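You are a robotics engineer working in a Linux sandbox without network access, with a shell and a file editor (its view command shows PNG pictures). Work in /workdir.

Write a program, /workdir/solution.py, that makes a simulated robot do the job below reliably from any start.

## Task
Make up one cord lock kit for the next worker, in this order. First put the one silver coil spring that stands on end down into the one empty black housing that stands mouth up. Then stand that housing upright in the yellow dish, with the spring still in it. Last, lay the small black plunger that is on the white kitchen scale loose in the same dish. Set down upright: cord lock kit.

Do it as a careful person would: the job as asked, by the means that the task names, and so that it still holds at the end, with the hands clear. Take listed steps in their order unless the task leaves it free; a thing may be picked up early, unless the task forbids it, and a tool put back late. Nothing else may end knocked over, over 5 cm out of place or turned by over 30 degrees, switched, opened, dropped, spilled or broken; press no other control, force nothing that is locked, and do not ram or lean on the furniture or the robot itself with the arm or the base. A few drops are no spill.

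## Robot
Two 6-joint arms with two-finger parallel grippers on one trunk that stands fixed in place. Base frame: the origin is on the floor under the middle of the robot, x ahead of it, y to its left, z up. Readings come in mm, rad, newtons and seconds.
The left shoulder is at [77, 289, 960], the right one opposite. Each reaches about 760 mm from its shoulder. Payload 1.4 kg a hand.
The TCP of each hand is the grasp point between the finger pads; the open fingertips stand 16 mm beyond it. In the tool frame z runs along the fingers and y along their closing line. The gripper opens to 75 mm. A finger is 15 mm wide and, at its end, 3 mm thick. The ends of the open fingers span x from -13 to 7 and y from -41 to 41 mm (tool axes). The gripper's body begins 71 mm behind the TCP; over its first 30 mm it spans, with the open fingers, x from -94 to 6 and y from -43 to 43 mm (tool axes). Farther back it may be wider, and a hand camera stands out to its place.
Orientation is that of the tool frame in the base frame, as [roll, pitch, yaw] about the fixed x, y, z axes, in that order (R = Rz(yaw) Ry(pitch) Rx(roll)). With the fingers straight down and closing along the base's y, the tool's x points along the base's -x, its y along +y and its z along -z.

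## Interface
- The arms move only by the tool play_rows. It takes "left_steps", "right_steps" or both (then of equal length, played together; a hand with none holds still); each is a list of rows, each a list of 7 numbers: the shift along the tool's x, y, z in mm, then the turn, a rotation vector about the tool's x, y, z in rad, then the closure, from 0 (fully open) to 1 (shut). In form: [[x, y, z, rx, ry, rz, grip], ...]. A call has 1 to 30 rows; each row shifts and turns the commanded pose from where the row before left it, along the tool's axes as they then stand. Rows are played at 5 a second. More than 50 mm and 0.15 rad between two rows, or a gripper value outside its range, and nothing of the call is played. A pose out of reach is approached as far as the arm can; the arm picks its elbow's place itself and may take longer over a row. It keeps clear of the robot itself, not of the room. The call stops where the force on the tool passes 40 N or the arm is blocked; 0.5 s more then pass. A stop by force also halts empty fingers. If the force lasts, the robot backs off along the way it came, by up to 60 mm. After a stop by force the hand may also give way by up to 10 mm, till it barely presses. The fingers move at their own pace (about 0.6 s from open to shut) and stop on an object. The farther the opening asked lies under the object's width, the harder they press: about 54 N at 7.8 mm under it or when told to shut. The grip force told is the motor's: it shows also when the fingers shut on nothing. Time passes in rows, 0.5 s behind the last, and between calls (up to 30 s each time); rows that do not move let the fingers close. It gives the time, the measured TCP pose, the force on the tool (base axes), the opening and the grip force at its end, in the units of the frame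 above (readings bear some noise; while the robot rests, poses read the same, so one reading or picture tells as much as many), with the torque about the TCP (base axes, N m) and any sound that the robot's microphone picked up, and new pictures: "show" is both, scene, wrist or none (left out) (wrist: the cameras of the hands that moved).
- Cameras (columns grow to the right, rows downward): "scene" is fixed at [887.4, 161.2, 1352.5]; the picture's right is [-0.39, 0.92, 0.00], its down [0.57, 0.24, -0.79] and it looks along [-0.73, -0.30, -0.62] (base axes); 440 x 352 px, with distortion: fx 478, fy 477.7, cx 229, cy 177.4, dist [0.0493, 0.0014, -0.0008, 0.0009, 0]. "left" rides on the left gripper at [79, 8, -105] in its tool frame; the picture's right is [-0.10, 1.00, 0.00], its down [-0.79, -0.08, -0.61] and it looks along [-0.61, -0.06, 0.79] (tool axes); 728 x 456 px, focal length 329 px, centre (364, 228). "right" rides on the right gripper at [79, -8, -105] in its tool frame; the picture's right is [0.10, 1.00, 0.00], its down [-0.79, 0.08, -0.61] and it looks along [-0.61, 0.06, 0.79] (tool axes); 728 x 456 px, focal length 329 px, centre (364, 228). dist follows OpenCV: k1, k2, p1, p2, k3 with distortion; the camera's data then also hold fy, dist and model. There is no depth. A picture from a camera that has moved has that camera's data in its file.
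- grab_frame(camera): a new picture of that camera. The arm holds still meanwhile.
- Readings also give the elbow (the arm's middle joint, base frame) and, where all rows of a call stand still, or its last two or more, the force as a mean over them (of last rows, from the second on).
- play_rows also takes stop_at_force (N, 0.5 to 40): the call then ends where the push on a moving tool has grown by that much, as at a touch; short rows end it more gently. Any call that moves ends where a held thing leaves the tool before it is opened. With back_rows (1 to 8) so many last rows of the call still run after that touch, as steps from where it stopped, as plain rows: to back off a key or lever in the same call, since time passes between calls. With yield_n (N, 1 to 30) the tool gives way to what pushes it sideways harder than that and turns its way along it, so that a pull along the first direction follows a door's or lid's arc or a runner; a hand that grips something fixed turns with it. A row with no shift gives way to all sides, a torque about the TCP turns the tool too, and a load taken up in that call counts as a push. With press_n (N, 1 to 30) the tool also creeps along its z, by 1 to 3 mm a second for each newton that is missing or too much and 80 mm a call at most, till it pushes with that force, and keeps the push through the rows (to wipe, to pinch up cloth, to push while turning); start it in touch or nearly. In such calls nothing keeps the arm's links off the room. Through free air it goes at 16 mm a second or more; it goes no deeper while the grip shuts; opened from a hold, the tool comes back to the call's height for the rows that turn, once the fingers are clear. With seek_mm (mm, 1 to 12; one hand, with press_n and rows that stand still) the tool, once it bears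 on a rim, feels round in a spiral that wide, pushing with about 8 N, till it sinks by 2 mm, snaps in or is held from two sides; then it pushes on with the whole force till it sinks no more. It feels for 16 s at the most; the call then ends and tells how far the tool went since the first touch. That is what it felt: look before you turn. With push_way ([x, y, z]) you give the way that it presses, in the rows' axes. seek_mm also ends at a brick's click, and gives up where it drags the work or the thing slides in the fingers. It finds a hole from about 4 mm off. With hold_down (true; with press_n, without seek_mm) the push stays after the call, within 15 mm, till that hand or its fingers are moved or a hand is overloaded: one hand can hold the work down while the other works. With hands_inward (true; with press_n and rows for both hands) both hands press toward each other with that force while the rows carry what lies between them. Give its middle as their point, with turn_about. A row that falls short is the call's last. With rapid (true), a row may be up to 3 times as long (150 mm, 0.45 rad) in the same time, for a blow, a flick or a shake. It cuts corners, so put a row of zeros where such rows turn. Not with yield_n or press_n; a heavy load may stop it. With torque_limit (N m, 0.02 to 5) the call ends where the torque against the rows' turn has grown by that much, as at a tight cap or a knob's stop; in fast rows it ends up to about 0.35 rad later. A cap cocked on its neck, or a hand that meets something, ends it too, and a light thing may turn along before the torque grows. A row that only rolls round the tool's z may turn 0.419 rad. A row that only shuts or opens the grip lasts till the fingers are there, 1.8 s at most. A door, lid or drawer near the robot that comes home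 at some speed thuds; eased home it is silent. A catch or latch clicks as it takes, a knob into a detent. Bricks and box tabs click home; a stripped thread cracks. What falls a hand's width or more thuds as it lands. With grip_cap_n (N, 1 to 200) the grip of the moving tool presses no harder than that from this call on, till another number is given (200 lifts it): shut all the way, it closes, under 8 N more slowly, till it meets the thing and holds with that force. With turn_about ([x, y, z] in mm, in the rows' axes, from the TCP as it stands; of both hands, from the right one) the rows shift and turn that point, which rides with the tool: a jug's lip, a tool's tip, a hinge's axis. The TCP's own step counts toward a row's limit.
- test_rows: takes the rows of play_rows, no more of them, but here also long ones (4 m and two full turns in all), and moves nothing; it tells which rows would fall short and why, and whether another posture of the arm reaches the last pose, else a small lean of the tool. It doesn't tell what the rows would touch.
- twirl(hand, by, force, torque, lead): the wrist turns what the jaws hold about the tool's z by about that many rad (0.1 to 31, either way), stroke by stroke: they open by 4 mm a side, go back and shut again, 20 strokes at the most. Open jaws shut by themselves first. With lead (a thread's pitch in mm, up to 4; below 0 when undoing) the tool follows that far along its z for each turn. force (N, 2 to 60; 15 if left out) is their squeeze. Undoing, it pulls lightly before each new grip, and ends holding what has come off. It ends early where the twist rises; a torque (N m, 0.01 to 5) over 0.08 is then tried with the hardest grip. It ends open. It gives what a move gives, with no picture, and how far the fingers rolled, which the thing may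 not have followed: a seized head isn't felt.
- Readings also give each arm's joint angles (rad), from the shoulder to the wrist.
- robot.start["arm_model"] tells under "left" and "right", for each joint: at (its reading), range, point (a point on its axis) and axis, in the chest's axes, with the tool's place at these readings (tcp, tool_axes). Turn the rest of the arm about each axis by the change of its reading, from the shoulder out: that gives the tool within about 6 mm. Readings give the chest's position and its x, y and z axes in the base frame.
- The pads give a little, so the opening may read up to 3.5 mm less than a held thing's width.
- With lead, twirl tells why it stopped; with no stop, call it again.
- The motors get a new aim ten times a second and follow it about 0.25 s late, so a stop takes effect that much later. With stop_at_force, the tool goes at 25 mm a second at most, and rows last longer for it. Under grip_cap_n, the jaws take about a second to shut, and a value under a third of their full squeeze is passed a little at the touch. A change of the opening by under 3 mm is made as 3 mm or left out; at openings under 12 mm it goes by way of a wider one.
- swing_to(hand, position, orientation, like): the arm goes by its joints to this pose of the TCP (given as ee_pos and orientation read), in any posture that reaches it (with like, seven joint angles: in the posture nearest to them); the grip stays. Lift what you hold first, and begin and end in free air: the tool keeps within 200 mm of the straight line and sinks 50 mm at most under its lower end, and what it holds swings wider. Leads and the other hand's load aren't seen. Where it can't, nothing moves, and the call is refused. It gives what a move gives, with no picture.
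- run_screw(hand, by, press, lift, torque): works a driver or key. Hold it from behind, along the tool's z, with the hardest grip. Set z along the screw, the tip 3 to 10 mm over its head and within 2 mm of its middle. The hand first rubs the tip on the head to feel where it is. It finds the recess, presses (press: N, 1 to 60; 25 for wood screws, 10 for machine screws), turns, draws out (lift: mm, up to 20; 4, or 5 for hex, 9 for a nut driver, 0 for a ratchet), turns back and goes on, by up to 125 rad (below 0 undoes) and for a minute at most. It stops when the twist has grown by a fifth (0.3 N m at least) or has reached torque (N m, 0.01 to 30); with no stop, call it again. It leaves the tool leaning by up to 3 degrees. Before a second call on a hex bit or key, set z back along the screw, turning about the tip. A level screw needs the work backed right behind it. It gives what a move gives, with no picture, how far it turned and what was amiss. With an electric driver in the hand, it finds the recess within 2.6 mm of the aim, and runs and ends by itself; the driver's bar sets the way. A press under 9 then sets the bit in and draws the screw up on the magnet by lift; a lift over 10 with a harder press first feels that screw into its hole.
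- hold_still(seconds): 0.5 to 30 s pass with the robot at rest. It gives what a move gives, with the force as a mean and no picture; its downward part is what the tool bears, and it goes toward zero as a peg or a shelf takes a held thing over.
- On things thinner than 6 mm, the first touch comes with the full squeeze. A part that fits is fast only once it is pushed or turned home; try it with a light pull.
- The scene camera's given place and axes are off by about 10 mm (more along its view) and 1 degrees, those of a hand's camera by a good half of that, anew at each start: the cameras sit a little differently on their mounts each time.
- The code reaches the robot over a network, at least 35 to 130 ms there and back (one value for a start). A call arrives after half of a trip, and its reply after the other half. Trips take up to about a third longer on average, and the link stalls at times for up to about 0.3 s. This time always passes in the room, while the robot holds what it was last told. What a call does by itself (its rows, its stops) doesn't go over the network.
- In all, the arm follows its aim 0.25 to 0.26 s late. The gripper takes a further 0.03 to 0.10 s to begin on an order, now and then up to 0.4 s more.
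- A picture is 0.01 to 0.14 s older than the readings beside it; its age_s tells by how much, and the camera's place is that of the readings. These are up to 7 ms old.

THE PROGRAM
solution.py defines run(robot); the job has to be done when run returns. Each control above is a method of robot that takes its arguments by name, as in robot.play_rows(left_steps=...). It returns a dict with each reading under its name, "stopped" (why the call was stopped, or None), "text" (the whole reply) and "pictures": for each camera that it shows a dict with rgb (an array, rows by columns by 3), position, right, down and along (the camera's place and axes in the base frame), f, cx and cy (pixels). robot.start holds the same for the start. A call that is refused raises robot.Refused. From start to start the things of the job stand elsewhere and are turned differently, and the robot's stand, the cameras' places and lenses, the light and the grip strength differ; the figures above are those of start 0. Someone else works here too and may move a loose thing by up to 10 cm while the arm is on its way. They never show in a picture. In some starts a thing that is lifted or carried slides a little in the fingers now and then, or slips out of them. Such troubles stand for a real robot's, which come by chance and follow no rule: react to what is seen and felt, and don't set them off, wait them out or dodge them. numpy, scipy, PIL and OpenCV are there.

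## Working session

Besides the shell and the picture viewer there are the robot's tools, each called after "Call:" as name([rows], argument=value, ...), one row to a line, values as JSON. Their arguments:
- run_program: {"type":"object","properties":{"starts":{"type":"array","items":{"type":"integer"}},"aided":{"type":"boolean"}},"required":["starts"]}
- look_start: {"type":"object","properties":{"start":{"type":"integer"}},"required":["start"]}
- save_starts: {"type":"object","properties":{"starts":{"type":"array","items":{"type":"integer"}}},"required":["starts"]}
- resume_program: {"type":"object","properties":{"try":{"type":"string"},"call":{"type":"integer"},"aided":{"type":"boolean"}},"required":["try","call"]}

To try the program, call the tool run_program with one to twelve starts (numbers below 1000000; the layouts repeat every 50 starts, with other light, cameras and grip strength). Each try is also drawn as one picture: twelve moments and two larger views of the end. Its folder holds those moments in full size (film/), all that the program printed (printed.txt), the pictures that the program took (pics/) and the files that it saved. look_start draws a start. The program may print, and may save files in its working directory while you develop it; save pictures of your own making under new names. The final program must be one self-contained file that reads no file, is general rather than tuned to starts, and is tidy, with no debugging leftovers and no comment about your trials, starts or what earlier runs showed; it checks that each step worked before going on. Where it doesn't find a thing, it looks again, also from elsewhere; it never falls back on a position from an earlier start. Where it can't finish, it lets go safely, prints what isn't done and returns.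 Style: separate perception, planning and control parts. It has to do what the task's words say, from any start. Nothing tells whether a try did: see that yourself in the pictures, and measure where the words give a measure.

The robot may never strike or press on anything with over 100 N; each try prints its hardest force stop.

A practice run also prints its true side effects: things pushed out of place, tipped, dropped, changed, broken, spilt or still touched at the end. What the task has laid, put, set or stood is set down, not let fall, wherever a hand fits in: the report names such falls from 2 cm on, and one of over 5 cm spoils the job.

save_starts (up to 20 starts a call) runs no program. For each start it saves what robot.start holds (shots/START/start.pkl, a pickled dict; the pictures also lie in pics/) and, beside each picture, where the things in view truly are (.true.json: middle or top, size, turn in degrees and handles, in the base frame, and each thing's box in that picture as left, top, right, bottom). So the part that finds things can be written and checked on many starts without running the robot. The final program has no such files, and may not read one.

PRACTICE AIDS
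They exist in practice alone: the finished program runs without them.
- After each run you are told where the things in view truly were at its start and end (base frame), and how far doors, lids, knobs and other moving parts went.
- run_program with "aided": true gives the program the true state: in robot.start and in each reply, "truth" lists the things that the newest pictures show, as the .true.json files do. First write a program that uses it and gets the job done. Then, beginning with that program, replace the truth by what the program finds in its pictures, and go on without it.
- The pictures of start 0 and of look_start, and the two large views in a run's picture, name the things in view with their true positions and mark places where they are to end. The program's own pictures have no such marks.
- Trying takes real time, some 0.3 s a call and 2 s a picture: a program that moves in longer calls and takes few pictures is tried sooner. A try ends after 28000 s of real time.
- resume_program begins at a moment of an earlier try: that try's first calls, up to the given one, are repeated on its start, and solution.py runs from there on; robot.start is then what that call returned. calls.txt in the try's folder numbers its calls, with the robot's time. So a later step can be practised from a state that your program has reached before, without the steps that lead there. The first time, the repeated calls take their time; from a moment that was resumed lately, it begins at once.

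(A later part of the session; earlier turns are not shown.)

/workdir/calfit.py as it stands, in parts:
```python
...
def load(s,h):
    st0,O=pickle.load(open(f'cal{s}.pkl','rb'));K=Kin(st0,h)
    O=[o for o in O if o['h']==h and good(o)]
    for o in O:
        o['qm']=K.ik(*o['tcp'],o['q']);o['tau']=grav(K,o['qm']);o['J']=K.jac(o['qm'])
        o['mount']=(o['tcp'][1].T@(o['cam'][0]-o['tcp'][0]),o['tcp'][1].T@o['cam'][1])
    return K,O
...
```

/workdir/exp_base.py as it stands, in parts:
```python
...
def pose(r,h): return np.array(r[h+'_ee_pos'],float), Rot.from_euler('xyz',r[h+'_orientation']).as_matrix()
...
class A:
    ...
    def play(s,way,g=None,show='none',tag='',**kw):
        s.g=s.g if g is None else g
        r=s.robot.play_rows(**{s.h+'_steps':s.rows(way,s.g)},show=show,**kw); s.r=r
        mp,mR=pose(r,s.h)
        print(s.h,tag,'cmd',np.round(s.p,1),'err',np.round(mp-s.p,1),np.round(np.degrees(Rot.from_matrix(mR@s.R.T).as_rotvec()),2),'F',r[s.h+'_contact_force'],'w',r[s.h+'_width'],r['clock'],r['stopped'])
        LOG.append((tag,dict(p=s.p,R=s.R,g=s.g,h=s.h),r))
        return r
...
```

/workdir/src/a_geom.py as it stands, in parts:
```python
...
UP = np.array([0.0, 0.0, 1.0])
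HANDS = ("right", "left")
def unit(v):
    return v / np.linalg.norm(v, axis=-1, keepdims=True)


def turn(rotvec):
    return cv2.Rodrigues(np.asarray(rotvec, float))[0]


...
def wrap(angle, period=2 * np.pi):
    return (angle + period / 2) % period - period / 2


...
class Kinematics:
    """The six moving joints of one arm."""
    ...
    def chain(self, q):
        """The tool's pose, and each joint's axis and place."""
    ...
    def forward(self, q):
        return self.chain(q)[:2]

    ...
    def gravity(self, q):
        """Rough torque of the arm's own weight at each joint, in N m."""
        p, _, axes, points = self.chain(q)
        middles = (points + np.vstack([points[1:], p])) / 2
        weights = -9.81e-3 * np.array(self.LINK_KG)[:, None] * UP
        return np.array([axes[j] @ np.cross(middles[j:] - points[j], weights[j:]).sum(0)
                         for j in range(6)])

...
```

View /workdir/m.png

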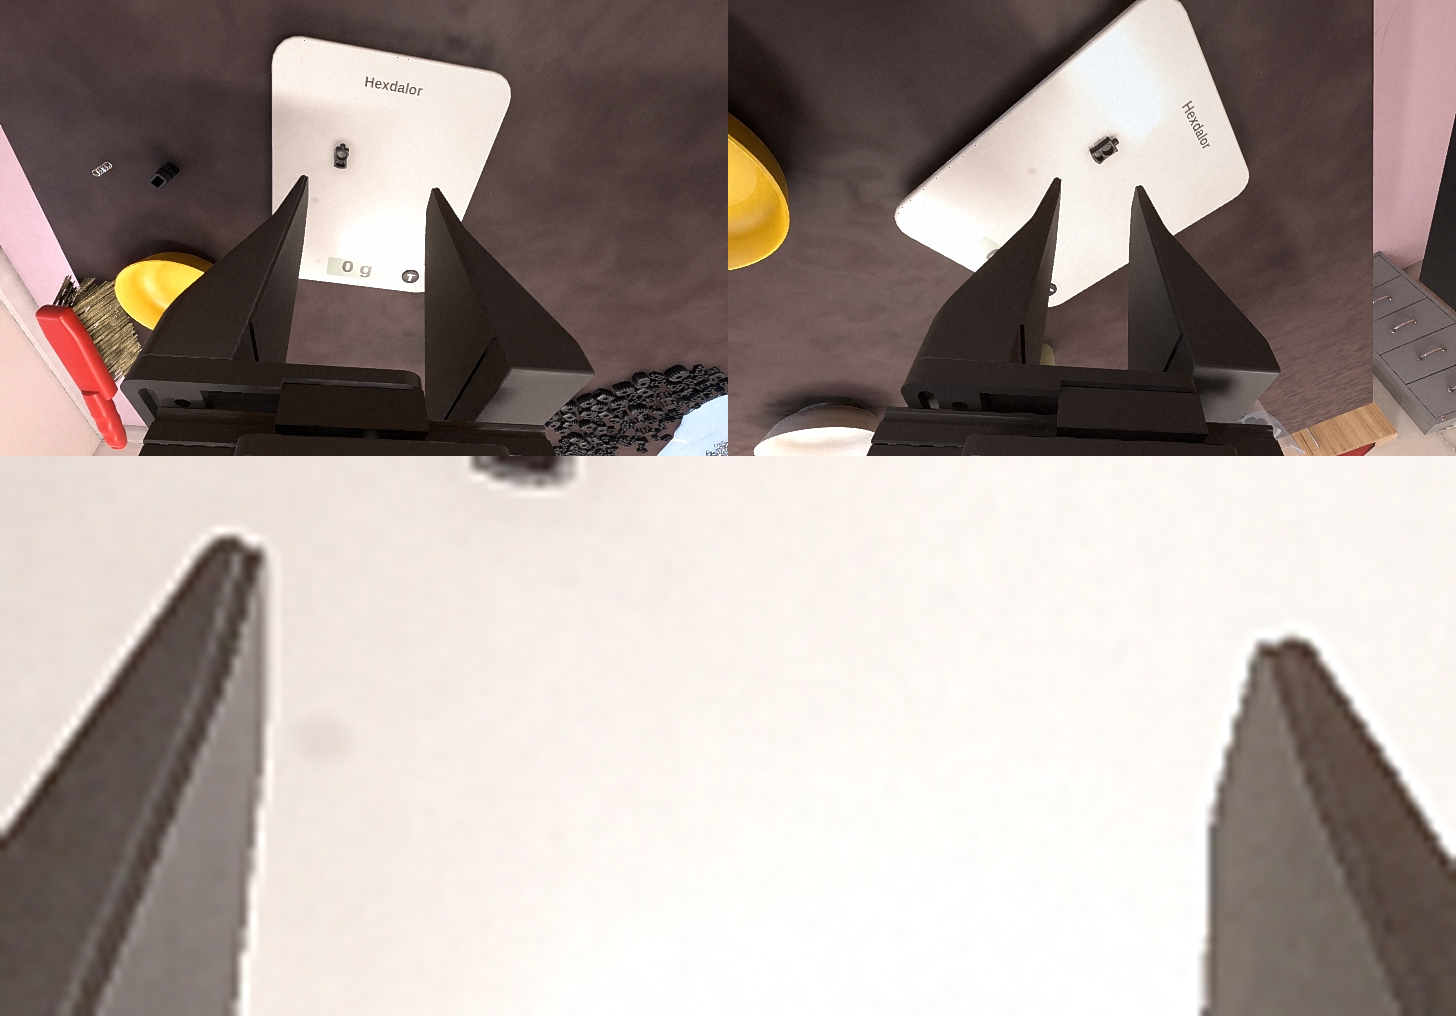

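```bash
cd /workdir; cat > src/b_see.py <<'E'


# ---------------------------------------------------------------- perception: shapes

def ring(radius, z, count=32):
    angles = np.arange(count) * 2 * np.pi / count
    return np.c_[radius * np.cos(angles), radius * np.sin(angles), np.full(count, float(z))]


def plate(length, width, z, corner=0.0):
    """The edge of a level rectangle, its length along x, with round corners."""
    arc = ring(1.0, 0.0, 24) @ turn([0, 0, np.pi / 24]).T
    return arc * corner + np.sign(arc) * [length / 2 - corner, width / 2 - corner, 0] + z * UP


SCALE_SIZE, SCALE_TOP = (220.0, 170.0), 18.0
DISH_RADIUS, DISH_RIM, DISH_FLOOR = 60.0, 37.0, 7.0
SPRING_WIDTH, SPRING_LENGTH = 6.0, 17.0
HOUSING_WIDTH, HOUSING_TOP, MOUTH_SIZE, RIM_SIZE = 12.0, 24.0, (11.0, 7.0), (14.5, 10.2)
PLUNGER_LENGTH, PLUNGER_WIDTH, PLUNGER_HEIGHT = 16.0, 11.0, 6.0
TIP = 16.0

SHAPES = {
    "scale": np.vstack([plate(*SCALE_SIZE, z, 20.0) for z in (17.2, 13.5)]),
    "dish": np.vstack([ring(59.2, 36.0), ring(50.0, 14.0), ring(36.0, 0.0)]),
    "spring": np.vstack([ring(SPRING_WIDTH / 2, z, 16) for z in (0.3, SPRING_LENGTH - 0.3)]),
    "housing": plate(*MOUTH_SIZE, HOUSING_TOP),
    "plunger": np.vstack([plate(PLUNGER_LENGTH, PLUNGER_WIDTH, SCALE_TOP + z, 2.0)
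                          for z in (0.0, PLUNGER_HEIGHT)]),
}
# One finger in the tool frame; y counts outward from its pad.
FINGER_END = np.array([[6.0, 0, 16], [6.0, 2.0, 16], [-5.5, 0, 16], [6.0, 13.0, -9], [6.0, 0, -9], [-20.0, 0, -9]])
FINGER_ROOT = np.array([[6.0, 31, -68], [6.0, 27, -45], [6.0, 0, -68], [-52.0, 0, -68]])


def finger(points, side, opening):
    return (points + [0, opening / 2, 0]) * [1, side, 1]


# ---------------------------------------------------------------- perception: pictures

class Camera:
    def __init__(self, p, R, f, centre):
        self.p, self.R, self.f, self.centre = p, R, f, centre

    def project(self, X):
        c = (X - self.p) @ self.R
        return self.centre + self.f * c[..., :2] / np.maximum(c[..., 2:], 1e-3)

    def ray(self, uv):
        xy = (np.asarray(uv) - self.centre) / self.f
        return unit(np.concatenate([xy, np.ones_like(xy[..., :1])], -1) @ self.R.T)

    def on_level(self, uv, z):
        ray = self.ray(uv)
        return self.p + ray * (z - self.p[2]) / np.minimum(ray[..., 2:], -1e-3)

    def pixels_per_mm(self, X):
        return self.f / max((X - self.p) @ self.R[:, 2], 1e-3)

    def slope(self, X, normals):
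        """How far each point's image moves along its normal per mm that the point moves."""
        c = (X - self.p) @ self.R
        along = -(normals * c[:, :2]).sum(1) / c[:, 2]
        return (np.c_[normals, along] * self.f / c[:, 2:]) @ self.R.T


def sample(image, uv, outside=np.nan):
    """Image values at pixel coordinates, in which the first pixel's middle is (0.5, 0.5)."""
    return map_coordinates(image, [uv[..., 1] - 0.5, uv[..., 0] - 0.5], np.float32, order=1, cval=outside)


def blur(image, sigma):
    return cv2.GaussianBlur(image, (0, 0), sigma)


def disc(radius):
    size = 2 * int(round(radius)) + 1
    return cv2.getStructuringElement(cv2.MORPH_ELLIPSE, (size, size))


def fill_hull(mask, uv, value=1):
    hull = cv2.convexHull(np.clip(uv, -2000, 2000).astype(np.float32))
    cv2.fillConvexPoly(mask, np.round((hull - 0.5) * 16).astype(np.int32), value, shift=4)


def outline(camera, points, count):
    """Points spread along the outline of a convex body, and its outward normals in the picture."""
    corners = points[cv2.convexHull(camera.project(points).astype(np.float32), returnPoints=False)[:, 0]]
    following = np.roll(corners, -1, 0)
    sides = camera.project(following) - camera.project(corners)
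    lengths = np.linalg.norm(sides, axis=1)
    ends = np.cumsum(lengths)
    places = (np.arange(count) + 0.5) * ends[-1] / count
    k = np.searchsorted(ends, places)
    back = ((ends[k] - places) / lengths[k])[:, None]
    return following[k] + (corners[k] - following[k]) * back, unit(sides[k] @ [[0, -1], [1, 0]])


def snap(image, uv, normals, reach):
    """The steepest outward fall of the image near each point, and the size of that fall."""
    steps = np.arange(-reach - 1, reach + 1.01, 0.25)
    lines = uv[:, None] + normals[:, None] * steps[:, None]
    across = (normals @ [[0, 1], [-1, 0]])[:, None] * 0.7
    profile = sum(sample(image, lines + k * across) for k in (-1, 0, 1)) / 3
    fall = np.nan_to_num(profile[:, :-4] - profile[:, 4:])
    steps, peak = steps[2:-2], fall.argmax(1)
    near = np.abs(steps - steps[peak][:, None]) <= 1.5
    weight = near * np.clip(fall - 0.3 * fall.max(1, keepdims=True), 0, None) + 1e-9 * near
    whole = np.isfinite(profile).all(1) & (np.abs(steps[peak]) < reach + 0.4)
    return uv + normals * ((weight @ steps) / weight.sum(1))[:, None], fall.max(1) * whole


class Edges:
    """Points of a body's outline (in its own frame), and where a picture shows them."""

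    def __init__(self, points, seen, normals, share, place, axes):
        self.points, self.seen, self.normals = points, seen, normals
        self.share, self.place, self.axes = share, place, axes

    @property
    def yaw(self):
        return np.arctan2(self.axes[1, 0], self.axes[0, 0])


def trace(camera, image, clear, shape, place, axes, freedom, reaches, contrast, count=48, keep=None):
    """Move a convex shape until its outline lies on the image's edges; it is brighter inside.

    freedom is the expected shift (mm) and turn (rad) along the camera's world axes.
    """
    freedom, moved, swell = np.r_[freedom, 0.7], np.zeros(7), 0.0
    for reach in reaches:
        world, normals = outline(camera, place + shape @ axes.T, count)
        points = (world - place) @ axes
        wanted = np.ones(count, bool) if keep is None else keep(points)
        seen, fall = snap(image, camera.project(world) + swell * normals, normals, reach)
        wanted &= sample(clear, camera.project(world), 0) > 0.5
        good = wanted & (fall > contrast) & (sample(clear, seen, 0) > 0.5)
        if good.sum() < 6:
            return None
        points, seen, normals = points[good], seen[good], normals[good]
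        for _ in range(4):
            world = place + points @ axes.T
            error = ((camera.project(world) - seen) * normals).sum(1) + swell
            slope = camera.slope(world, normals)
            J = np.c_[slope, np.cross(world - place, slope), np.ones(len(slope))] * freedom
            weight = 1 / (1 + (error / (0.25 * reach)) ** 2) / (0.3 * reach) ** 2
            step = -np.linalg.solve(J.T @ (J * weight[:, None]) + np.eye(7), J.T @ (weight * error) + moved)
            moved += step
            step *= freedom
            place, axes, swell = place + step[:3], turn(step[3:6]) @ axes, swell + step[6]
    good = np.abs(error) < 1.0
    if good.sum() < 6:
        return None
    return Edges(points[good], seen[good], normals[good], good.sum() / wanted.sum(), place, axes)


class View:
    """One picture of a hand's camera, with the arm's state and what was found in it."""

    def __init__(self, hand, picture, joints, torque, opening):
        self.hand, self.joints, self.torque, self.opening = hand, joints, torque, opening
        self.rgb = np.asarray(picture["rgb"], np.float32)
        self.grey = self.rgb.mean(2)
        self.f, self.centre = picture["f"], np.array([picture["cx"], picture["cy"]], float)
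        self.play = np.zeros(6)
        self.sightings, self.finger_edges = [], []
        self.camera = self.tool_camera = self.tool = self.clear = None

    def mask_gripper(self, margin):
        mask = np.zeros(self.grey.shape, np.uint8)
        for side in (-1, 1):
            for part in (FINGER_END, np.vstack([FINGER_END[3:], FINGER_ROOT])):
                fill_hull(mask, self.tool_camera.project(finger(part, side, self.opening)))
        mask[int(self.tool_camera.project(FINGER_ROOT[2])[1]) - 8:] = 1
        self.clear = 1 - cv2.dilate(mask, disc(margin)).astype(np.float32)

    def yellowness(self):
        red, green, blue = cv2.split(blur(self.rgb, 0.6))
        return (np.minimum(red, green) - blue - 0.6 * np.abs(red - green)) / (red + 40)

    def plan(self, middle, half, step):
        """A square grid on the level of middle, its rows along x, and the grid's pixels."""
        ticks = np.arange(-half, half + step / 2, step)
        grid = middle + np.stack(np.meshgrid(ticks, ticks, [0.0], indexing="ij"), -1)[:, :, 0]
        return grid, self.camera.project(grid)

    def shows(self, X, margin=0):
        """Whether a point and margin pixels around it are in the picture and clear of the gripper."""
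        around = self.camera.project(X) + margin * ring(1.0, 0, 8)[:, :2]
        return bool((sample(self.clear, around, 0) > 0.5).all())


def inside_plate(size, corner, yaw, half, step):
    """For each cell of a plan grid, its depth in mm inside a turned rounded rectangle."""
    ticks = np.arange(-half, half + step / 2, step)
    cells = np.stack(np.meshgrid(ticks, ticks, indexing="ij"), -1) @ turn(yaw * UP)[:2, :2]
    beyond = np.abs(cells) - np.array(size) / 2 + corner
    return corner - np.linalg.norm(np.maximum(beyond, 0), axis=-1) - np.minimum(beyond.max(-1), 0)


# ---------------------------------------------------------------- perception: the things

SLIDE = (20, 20, 1e-6, 1e-6, 1e-6, 1e-6)
SLIDE_AND_TURN = (20, 20, 1e-6, 1e-6, 1e-6, 0.3)
LOOSE = (20, 20, 10, 0.04, 0.04, 0.1)


def find_fingers(view):
    """The outlines of the fingers' ends where they stand against something white."""
    camera, found = view.tool_camera, []
    everywhere = np.ones_like(view.grey)
    ground = cv2.dilate(view.grey, disc(9))
    for side in (-1, 1):
        shape = finger(FINGER_END, side, view.opening)
        tip = camera.project(shape[0])
        ticks = np.arange(-26.0, 27.0)
        window = tip + np.stack(np.meshgrid(ticks * 0.75, ticks), -1)
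        patch = sample(view.grey, window, 0)
        level = np.percentile(patch, 80)
        if level < 110 or view.opening < 28:
            continue
        count, labels = cv2.connectedComponents((patch < 0.55 * level).astype(np.uint8))
        rooted = np.bincount(labels[-1], minlength=count)[1:]
        if not rooted.any():
            continue
        rows, columns = np.nonzero(labels == 1 + rooted.argmax())
        if rows.min() == 0:
            continue
        top = rows <= rows.min() + 1
        shift = camera.R[:, :2] @ (window[rows[top], columns[top]].mean(0) - tip) / camera.pixels_per_mm(shape[0])
        edges = trace(camera, -100 * view.grey / (ground + 1), everywhere, shape, shift, np.eye(3),
                      (3, 3, 3, 0.01, 0.01, 0.01), (5, 3, 2, 2), 12, 120, lambda points: points[:, 2] > 0)
        if edges is not None and edges.share > 0.85:
            found.append(edges)
    return found


def find_scale(view, table):
    """The white rounded rectangle of the scale's size."""
    grid, uv = view.plan(np.array([500.0, 0.0, table + SCALE_TOP]), 500, 5)
    white = view.rgb.min(2)
    known = sample(view.clear, uv, 0) > 0.5
    values = sample(white, uv, 0)
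    if known.sum() < 500:
        return None
    level = max(1.9 * np.percentile(values[known], 25), 0.5 * np.percentile(values[known], 98))
    signs = (np.where(values > level, 1, -1) * known).astype(np.float32)
    best = (0.0, None, None)
    for yaw in np.arange(0, np.pi, np.pi / 24):
        depth = inside_plate(SCALE_SIZE, 20, yaw, 170, 5)
        inner, outer = depth > 0, (depth <= 0) & (depth > -25)
        score = np.minimum(*(cv2.filter2D(signs, -1, (k / np.abs(k).sum()).astype(np.float32),
                                          borderType=cv2.BORDER_CONSTANT) for k in (1.0 * inner, -1.0 * outer)))
        k = np.unravel_index(score.argmax(), score.shape)
        if score[k] > best[0]:
            best = (score[k], grid[k] - SCALE_TOP * UP, yaw)
    return trace_scale(view, best[1], best[2], (14, 10, 6, 4, 2.5, 2)) if best[0] > 0.35 else None


def trace_scale(view, place, yaw, reaches):
    edges = trace(view.camera, view.rgb.min(2), view.clear, SHAPES["scale"], place, turn(yaw * UP),
                  LOOSE, reaches, 15, 140)
    return edges if edges is not None and edges.share > 0.75 and len(edges.points) >= 30 else None


def find_dish(view, table):
    """The yellow blob that has the outline of the dish."""
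    yellow = view.yellowness()
    mask = cv2.morphologyEx(((yellow > 0.2) & (view.clear > 0.5)).astype(np.uint8), cv2.MORPH_OPEN, disc(2))
    count, labels, stats, middles = cv2.connectedComponentsWithStats(mask)
    for k in 1 + np.argsort(-stats[1:, cv2.CC_STAT_AREA])[:3]:
        place = view.camera.on_level(middles[k], table + 25) - 25 * UP
        size = DISH_RADIUS * view.camera.pixels_per_mm(place)
        if stats[k, cv2.CC_STAT_AREA] < 0.3 * size ** 2 or size < 15:
            continue
        edges = trace(view.camera, 100 * np.clip(yellow, -0.05, 0.3), view.clear, SHAPES["dish"], place,
                      np.eye(3), (30, 30, 4, 0.01, 0.01, 1e-6), (0.5 * size, 0.3 * size, 8, 4, 3, 3), 4, 80)
        if edges is not None and edges.share > 0.6 and len(edges.points) >= 30:
            return edges
    return None
E
cat > src/c_world.py <<'E'


# ---------------------------------------------------------------- perception: calibration

class Thing:
    """A thing on the table, for as long as it stays in one place."""

    def __init__(self, name, place, yaw):
        self.name, self.pose = name, np.array([place[0], place[1], yaw])
        self.seen = 0


class World:
    """Fits the arms' errors and the things' places to all pictures together.

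    An arm's errors are its joints' offsets, their sag under load, the shift and turn of the
    camera on its mount and how far bright things bleed in its pictures. Each picture also
    has the play that the joints had at that moment.
    """

    OFFSET, SAG, SHIFT, SPIN, BLEED = slice(0, 6), slice(6, 12), slice(12, 15), slice(15, 18), 18
    ARM_SPREAD = np.r_[[0.03] * 6, [1e-6, 0.002, 0.004, 0.02, 0.02, 1e-6], [5.0] * 3, [0.008] * 3, 0.5]
    PLAY_SPREAD = np.array([0.0025, 0.0015, 0.0015, 0.0015, 0.002, 0.002])
    TABLE, TABLE_SPREAD = 750.0, 5.0
    PIXEL_SPREAD = {"scale": 0.15, "dish": 0.6, "spring": 0.35, "housing": 0.2, "plunger": 1.5}

    def __init__(self, start):
        self.kinematics = {hand: Kinematics(start, hand) for hand in HANDS}
        self.errors = {hand: np.zeros(19) for hand in HANDS}
        self.mounts = {}
        for hand, kinematics in self.kinematics.items():
            p, R = kinematics.forward(kinematics.at)
            place, axes = self.camera_reading(start["pictures"][hand])
            self.mounts[hand] = R.T @ (place - p), R.T @ axes
        self.table = self.TABLE
        self.views, self.things = [], {}

    @staticmethod
    def camera_reading(picture):
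        axes = np.array([picture["right"], picture["down"], picture["along"]], float).T
        return np.array(picture["position"], float), Rotation.from_matrix(axes).as_matrix()

    def view(self, hand, reply):
        """The view that a reply holds, placed by the calibration so far."""
        picture, kinematics = reply["pictures"][hand], self.kinematics[hand]
        place, axes = self.camera_reading(picture)
        R = axes @ self.mounts[hand][1].T
        read = np.array(reply[hand + "_joint angles"])[Kinematics.JOINTS]
        joints = kinematics.inverse(place - R @ self.mounts[hand][0], R, read, -0.1, -0.1)[0]
        view = View(hand, picture, joints, kinematics.gravity(joints), reply[hand + "_width"])
        self.place_view(view)
        view.mask_gripper(5 if any(v.finger_edges for v in self.views if v.hand == hand) else 20)
        return view

    def joint_errors(self, hand, torque):
        return self.errors[hand][self.OFFSET] + self.errors[hand][self.SAG] * torque

    def place_view(self, view):
        errors, (shift, axes) = self.errors[view.hand], self.mounts[view.hand]
        q = view.joints + self.joint_errors(view.hand, view.torque) + view.play
        p, R, joint_axes, joint_points = self.kinematics[view.hand].chain(q)
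        shift, axes = shift + errors[self.SHIFT], turn(errors[self.SPIN]) @ axes
        view.tool = p, R
        view.tool_camera = Camera(shift, axes, view.f, view.centre)
        view.camera = Camera(p + R @ shift, R @ axes, view.f, view.centre)
        return joint_axes, joint_points

    def place(self, thing):
        return np.r_[thing.pose[:2], self.table]

    def note(self, view, name, edges, tolerance):
        """Take in a sighting. One farther than tolerance from the last place starts a new place."""
        thing = self.things.get(name)
        if thing is None or np.linalg.norm(edges.place[:2] - thing.pose[:2]) > tolerance:
            thing = self.things[name] = Thing(name, edges.place, edges.yaw)
        if name in ("spring", "dish"):
            edges.points = edges.points @ turn(edges.yaw * UP).T
            thing.pose[2] = 0.0
        elif abs(wrap(edges.yaw - thing.pose[2])) > np.pi / 2:
            edges.points = edges.points * [-1, -1, 1]
        thing.seen += 1
        view.sightings.append((thing, edges))

    def equations(self, view, columns, size):
        """The view's weighted pixel errors, and their slopes by the unknowns and by its play."""
        joint_axes, joint_points = self.place_view(view)
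        arm, bleed = columns[view.hand], self.errors[view.hand][self.BLEED]
        errors, slopes = [], []
        for thing, edges in [(None, edges) for edges in view.finger_edges] + view.sightings:
            J = np.zeros((len(edges.points), size + 6))
            own = J[:, arm:arm + 19]
            if thing is None:
                camera, R, X, spread = view.tool_camera, np.eye(3), edges.points, 0.15
            else:
                camera, R, spread = view.camera, view.tool[1], self.PIXEL_SPREAD[thing.name]
                arms = edges.points @ turn(thing.pose[2] * UP).T
                X = self.place(thing) + arms
            error = ((camera.project(X) - edges.seen) * edges.normals).sum(1)
            slope = camera.slope(X, edges.normals)
            own[:, self.SHIFT] = -slope @ R
            own[:, self.SPIN] = -np.cross(X - camera.p, slope) @ R
            if thing is not None:
                by_joint = -np.einsum("njk,nk->nj", np.cross(joint_axes, X[:, None] - joint_points), slope)
                own[:, self.OFFSET], own[:, self.SAG], J[:, size:] = by_joint, by_joint * view.torque, by_joint
                J[:, 0] = slope[:, 2]
                J[:, columns[thing]:columns[thing] + 2] = slope[:, :2]
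                if thing.name not in ("spring", "dish"):
                    J[:, columns[thing] + 2] = np.cross(arms, slope)[:, 2]
            if thing is None or thing.name == "scale":
                own[:, self.BLEED] = -1 if thing is None else 1
                error = error + bleed * own[:, self.BLEED]
            else:
                error, J = error - error.mean(), J - J.mean(0)
            weight = 1 / (spread * np.sqrt(len(error) / 4)) / np.sqrt(1 + np.mean(error ** 2) / (4 * spread + 1) ** 2)
            errors.append(error * weight)
            slopes.append(J * weight)
        return np.concatenate(errors), np.vstack(slopes)

    def adjust(self, view, rounds=3):
        """Add a view and fit everything anew."""
        if view.sightings or view.finger_edges:
            self.views.append(view)
        things = list({thing: None for v in self.views for thing, _ in v.sightings})
        columns = {hand: 1 + 19 * k for k, hand in enumerate(HANDS)}
        columns.update({thing: 39 + 3 * k for k, thing in enumerate(things)})
        size = 39 + 3 * len(things)
        firmness = 1 / np.r_[self.TABLE_SPREAD, self.ARM_SPREAD, self.ARM_SPREAD, [1e3, 1e3, 3] * len(things)] ** 2
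        for _ in range(rounds):
            now = np.r_[self.table - self.TABLE, *self.errors.values(), np.zeros(size - 39)]
            H, g, plays = np.diag(firmness), firmness * now, []
            for v in self.views:
                error, J = self.equations(v, columns, size)
                shared, own = J[:, :size], J[:, size:]
                inverse = np.linalg.inv(own.T @ own + np.diag(self.PLAY_SPREAD ** -2))
                link, pull = shared.T @ own, own.T @ error + v.play / self.PLAY_SPREAD ** 2
                H += shared.T @ shared - link @ inverse @ link.T
                g += shared.T @ error - link @ inverse @ pull
                plays.append((inverse, link, pull))
            step = -np.linalg.solve(H, g)
            self.table += step[0]
            for hand in HANDS:
                self.errors[hand] += step[columns[hand]:columns[hand] + 19]
            for thing in things:
                thing.pose += step[columns[thing]:columns[thing] + 3]
            for v, (inverse, link, pull) in zip(self.views, plays):
                v.play -= inverse @ (pull + link.T @ step)
        self.place_view(view)
E
cat > lib.py <<'E'
import pickle,json,glob,sys,time
for _f in ('a_geom','b_see','c_world'): exec(compile(open(f'/workdir/src/{_f}.py').read(),_f,'exec'),globals())
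np.set_printoptions(suppress=True,linewidth=220,precision=2)
def loadlog(p):
    L=pickle.load(open(p+'/log.pkl','rb'));return L,{t['name']:t for t in L[0][2].get('truth',[])}
E
cat > t1.py <<'E'
exec(open('lib.py').read())
ALL=[]
for s in (4,15,17,12,2,9):
    L,T=loadlog(f'runs/005_start{s}');W=World(L[0][2]);out=''
    t0=time.time()
    for tag,st,r in L[1:]:
        if not r.get('pictures'): continue
        v=W.view(st['h'],r)
        if tag=='scale':
            v.finger_edges=find_fingers(v);e=find_scale(v,W.table)
            out+=' %s%d:%s'%(st['h'][0],len(v.finger_edges),'-' if e is None else '%d/%.2f'%(len(e.points),e.share))
            if e: W.note(v,'scale',e,60)
            W.adjust(v,4)
            ALL+=[(s,v.hand,v.opening,W.mounts[v.hand],e) for e in v.finger_edges]
    print(s,out,round(time.time()-t0,1))
    print('  scale',W.things['scale'].pose,T['kitchen scale']['centre'],'table',W.table)
    for h in HANDS: print('  ',h,W.errors[h][:6]*57.3,W.errors[h][7:11]*57.3,W.errors[h][12:15],W.errors[h][15:18]*57.3,W.errors[h][18].round(2))
pickle.dump([(s,h,o,m,e.points,e.seen,e.normals) for s,h,o,m,e in ALL],open('fingers.pkl','wb'))
E
python3 t1.py
```

```text
4  r0:101/0.97 r0:80/0.78 r0:107/0.98 r0:109/0.99 r0:112/1.00 r0:- l0:88/0.96 l0:105/1.00 l0:108/1.00 l0:86/0.93 l0:97/1.00 l0:82/0.83 l0:- 3.2
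  scale [397.76 202.08   0.01] [400.0, 205.0, 759.0] table 758.3016194148558
   right [ 1.9  -0.77 -0.11  0.7   3.44  0.38] [ 0.   -0.04 -0.31  0.68] [ 8.54 -0.26  0.68] [ 0.13 -0.88  0.02] -0.05
   left [-0.92 -3.33  0.91  0.35 -1.36  7.01] [0.18 0.04 1.02 0.01] [-6.28 -1.52  0.67] [ 0.25 -0.25 -0.48] -0.3
15  r0:- r0:102/1.00 r0:105/0.98 r0:107/1.00 r0:91/1.00 r0:96/1.00 r0:104/0.99 l0:80/0.78 l0:- l0:- l0:- l0:- l0:- 3.0
  scale [420.73 108.46   1.98] [550.0, -58.0, 759.0] table 726.1068869389455
   right [22.87  3.15  1.28 -0.89  1.89 -2.18] [-0.17  0.05 -1.11  1.25] [ 2.72 -3.69 19.29] [-0.21 -0.27 -0.09] 0.77
   left [ 24.21  -8.56   5.12  34.09  28.92 -29.37] [-0.42  0.51  7.3   0.03] [ 25.94  13.69 -47.61] [-0.88  1.16  1.87] -2.37
17  r0:- r0:- r0:86/0.80 r0:104/1.00 r0:- r0:- l0:72/0.84 l0:101/1.00 l0:102/0.94 l0:91/0.95 l0:78/0.96 l0:- l0:- 2.7
  scale [441.52 218.35  -0.04] [492.0, 200.0, 759.0] table 788.7821321108369
   right [-0.   -0.62  0.29  2.27 -2.63 -3.27] [-0.03 -0.04 -1.26 -1.52] [-31.08  17.62   6.4 ] [-0.56 -1.16 -0.51] 1.96
   left [  0.   -22.25   5.89   2.02   3.57  -1.87] [ 1.31  1.06  1.4  -0.64] [  8.71   2.24 -23.41] [ 0.63 -0.31  0.1 ] -1.08
12  r0:- r0:- r0:- r0:97/0.98 r0:96/0.98 r0:99/1.00 r0:75/0.78 l0:- l0:97/1.00 l0:105/1.00 l0:93/1.00 l0:88/1.00 l0:74/0.76 l0:87/0.88 3.1
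  scale [391.27  61.14  -0.  ] [400.0, 60.0, 759.0] table 744.2765683540443
   right [-0.54  0.89  0.47  1.3  -1.88 -2.63] [ 0.01 -0.02  1.21  0.68] [-7.2  -1.21  5.57] [ 0.55 -0.35 -0.16] 0.22
   left [ 0.4   0.39  0.96  0.69  1.21 -2.66] [-0.04  0.07  0.06  0.83] [-4.59 -4.65  0.75] [-0.37 -0.05  0.27] 0.11
2  r0:- r0:- r0:85/0.85 l0:91/0.98 l0:108/1.00 l0:113/1.00 l0:97/0.97 l0:95/1.00 l0:89/0.85 l0:93/0.85 2.3
  scale [447.11 257.23  -0.02] [450.0, 267.0, 759.0] table 752.3683931363944
   right [-0.07  0.06 -0.03  2.29  2.53  0.29] [ 0.   -0.    0.81 -0.18] [-5.72  2.28 -1.76] [ 0.22  0.24 -0.01] -0.09
   left [ 0.45 -2.88  0.49 -1.56 -2.23  0.02] [0.19 0.29 0.81 0.59] [ 1.79  3.   -6.43] [ 0.16  0.39 -0.05] -0.34
9  r0:102/0.95 r0:108/0.99 r0:114/1.00 r0:94/0.89 l0:- l0:- l0:106/1.00 l0:91/0.97 l0:87/0.99 l0:93/0.92 l0:85/0.89 2.3
  scale [559.89 164.6    0.02] [571.0, 150.0, 759.0] table 754.3244084496688
   right [ 2.51  0.11  0.86 -1.2   1.11 -1.89] [-0.07  0.07 -1.04 -0.6 ] [ 1.89  1.12 -7.82] [ 0.01  0.99 -0.16] 0.35
   left [-1.95 -2.84  2.89  3.83  0.1  -2.35] [ 0.15 -0.43  0.91  0.27] [-3.01 -6.01  7.52] [0.03 0.3  0.27] 0.34
```

```bash
cd /workdir && ls && wc -l src/*.py && cat src/a_geom.py
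```

```text
cal0.pkl
cal26.pkl
cal8.pkl
calfit.py
calfit2.py
calfit3.py
crops.py
exp_base.py
fingers.pkl
kin.py
lib.py
m.png
mont.py
pics
rect.py
runs
scalefit.py
shots
solution.py
src
start0
summ.py
t1.py
  108 src/a_geom.py
  281 src/b_see.py
  147 src/c_world.py
  536 total
import cv2
import numpy as np
from scipy.ndimage import map_coordinates
from scipy.spatial.transform import Rotation

UP = np.array([0.0, 0.0, 1.0])
HANDS = ("right", "left")


def unit(v):
    return v / np.linalg.norm(v, axis=-1, keepdims=True)


def turn(rotvec):
    return cv2.Rodrigues(np.asarray(rotvec, float))[0]


def rotvec(R):
    return Rotation.from_matrix(R).as_rotvec()


def wrap(angle, period=2 * np.pi):
    return (angle + period / 2) % period - period / 2


def heading(yaw):
    return np.array([np.cos(yaw), np.sin(yaw), 0.0])


def tool_axes(yaw, pitch=0.0):
    """Fingers down, leaning forward by pitch toward the heading yaw; they close level."""
    return turn(yaw * UP) @ turn([0, -pitch, 0]) @ np.diag([-1.0, 1.0, -1.0])


class Kinematics:
    """The six moving joints of one arm."""

    JOINTS = [0, 1, 3, 4, 5, 6]
    LINK_KG = (0.0, 1.4, 1.0, 0.45, 0.4, 0.7)

    def __init__(self, start, hand):
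        model = start["arm_model"][hand]
        self.at, self.range, self.point, axis = (
            np.array(model[key], float)[self.JOINTS] for key in ("at", "range", "point", "axis"))
        self.axis = unit(axis)
        self.tcp = np.array(model["tcp"], float)
        self.axes = Rotation.from_matrix(np.array(model["tool_axes"]).T).as_matrix()
        self.chest = np.array(start["chest position"], float)
        self.shoulder = self.chest + self.point[0]

    def chain(self, q):
        """The tool's pose, and each joint's axis and place."""
        R, t, axes, points = np.eye(3), self.chest, [], []
        for axis, point, change in zip(self.axis, self.point, q - self.at):
            axes.append(R @ axis)
            points.append(R @ point + t)
            R = R @ turn(axis * change)
            t = points[-1] - R @ point
        return R @ self.tcp + t, R @ self.axes, np.array(axes), np.array(points)

    def forward(self, q):
        return self.chain(q)[:2]

    def jacobian(self, q):
        p, _, axes, points = self.chain(q)
        return np.vstack([np.cross(axes, p - points).T, axes.T])

    def gravity(self, q):
        """Rough torque of the arm's own weight at each joint, in N m."""
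        p, _, axes, points = self.chain(q)
        middles = (points + np.vstack([points[1:], p])) / 2
        weights = -9.81e-3 * np.array(self.LINK_KG)[:, None] * UP
        return np.array([axes[j] @ np.cross(middles[j:] - points[j], weights[j:]).sum(0)
                         for j in range(6)])

    def inverse(self, p, R, q, margin=0.0, bend=0.0):
        """Joints nearest to the pose within the limits, and by how many mm they miss it."""
        low, high = self.range[:, 0] + margin, self.range[:, 1] - margin
        low[2] = STRAIGHT_ELBOW + bend
        weight = np.array([1, 1, 1, 150, 150, 150.0])
        q = np.clip(q, low, high)
        for _ in range(60):
            here, axes = self.forward(q)
            miss = np.r_[p - here, rotvec(R @ axes.T)] * weight
            J = self.jacobian(q) * weight[:, None]
            push = J.T @ miss
            J[:, ((q <= low) & (push < 0)) | ((q >= high) & (push > 0))] = 0
            step = np.linalg.solve(J.T @ J + 4 * np.eye(6), J.T @ miss)
            if np.abs(step).max() < 1e-6:
                break
            q = np.clip(q + step * min(1, 0.3 / np.abs(step).max()), low, high)
        return q, np.linalg.norm(miss)

    def bearing(self, p):
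        """The heading from the shoulder to a point."""
        return np.arctan2(p[1] - self.shoulder[1], p[0] - self.shoulder[0])

    def distance(self, p):
        return np.hypot(p[0] - self.shoulder[0], p[1] - self.shoulder[1])

    def posture(self, p, R, margin=0.1, bend=0.45):
        """Joints for the pose with room to spare, or None."""
        first = self.at[0] + self.axis[0, 2] * wrap(self.bearing(p) - self.bearing(self.chest + self.point[2]))
        q, miss = self.inverse(p, R, np.array([first, 0.6, 1.4, 0.8, 1.57, 0.0]), margin, bend)
        return q if miss < 0.2 else None


STRAIGHT_ELBOW = 0.24
```

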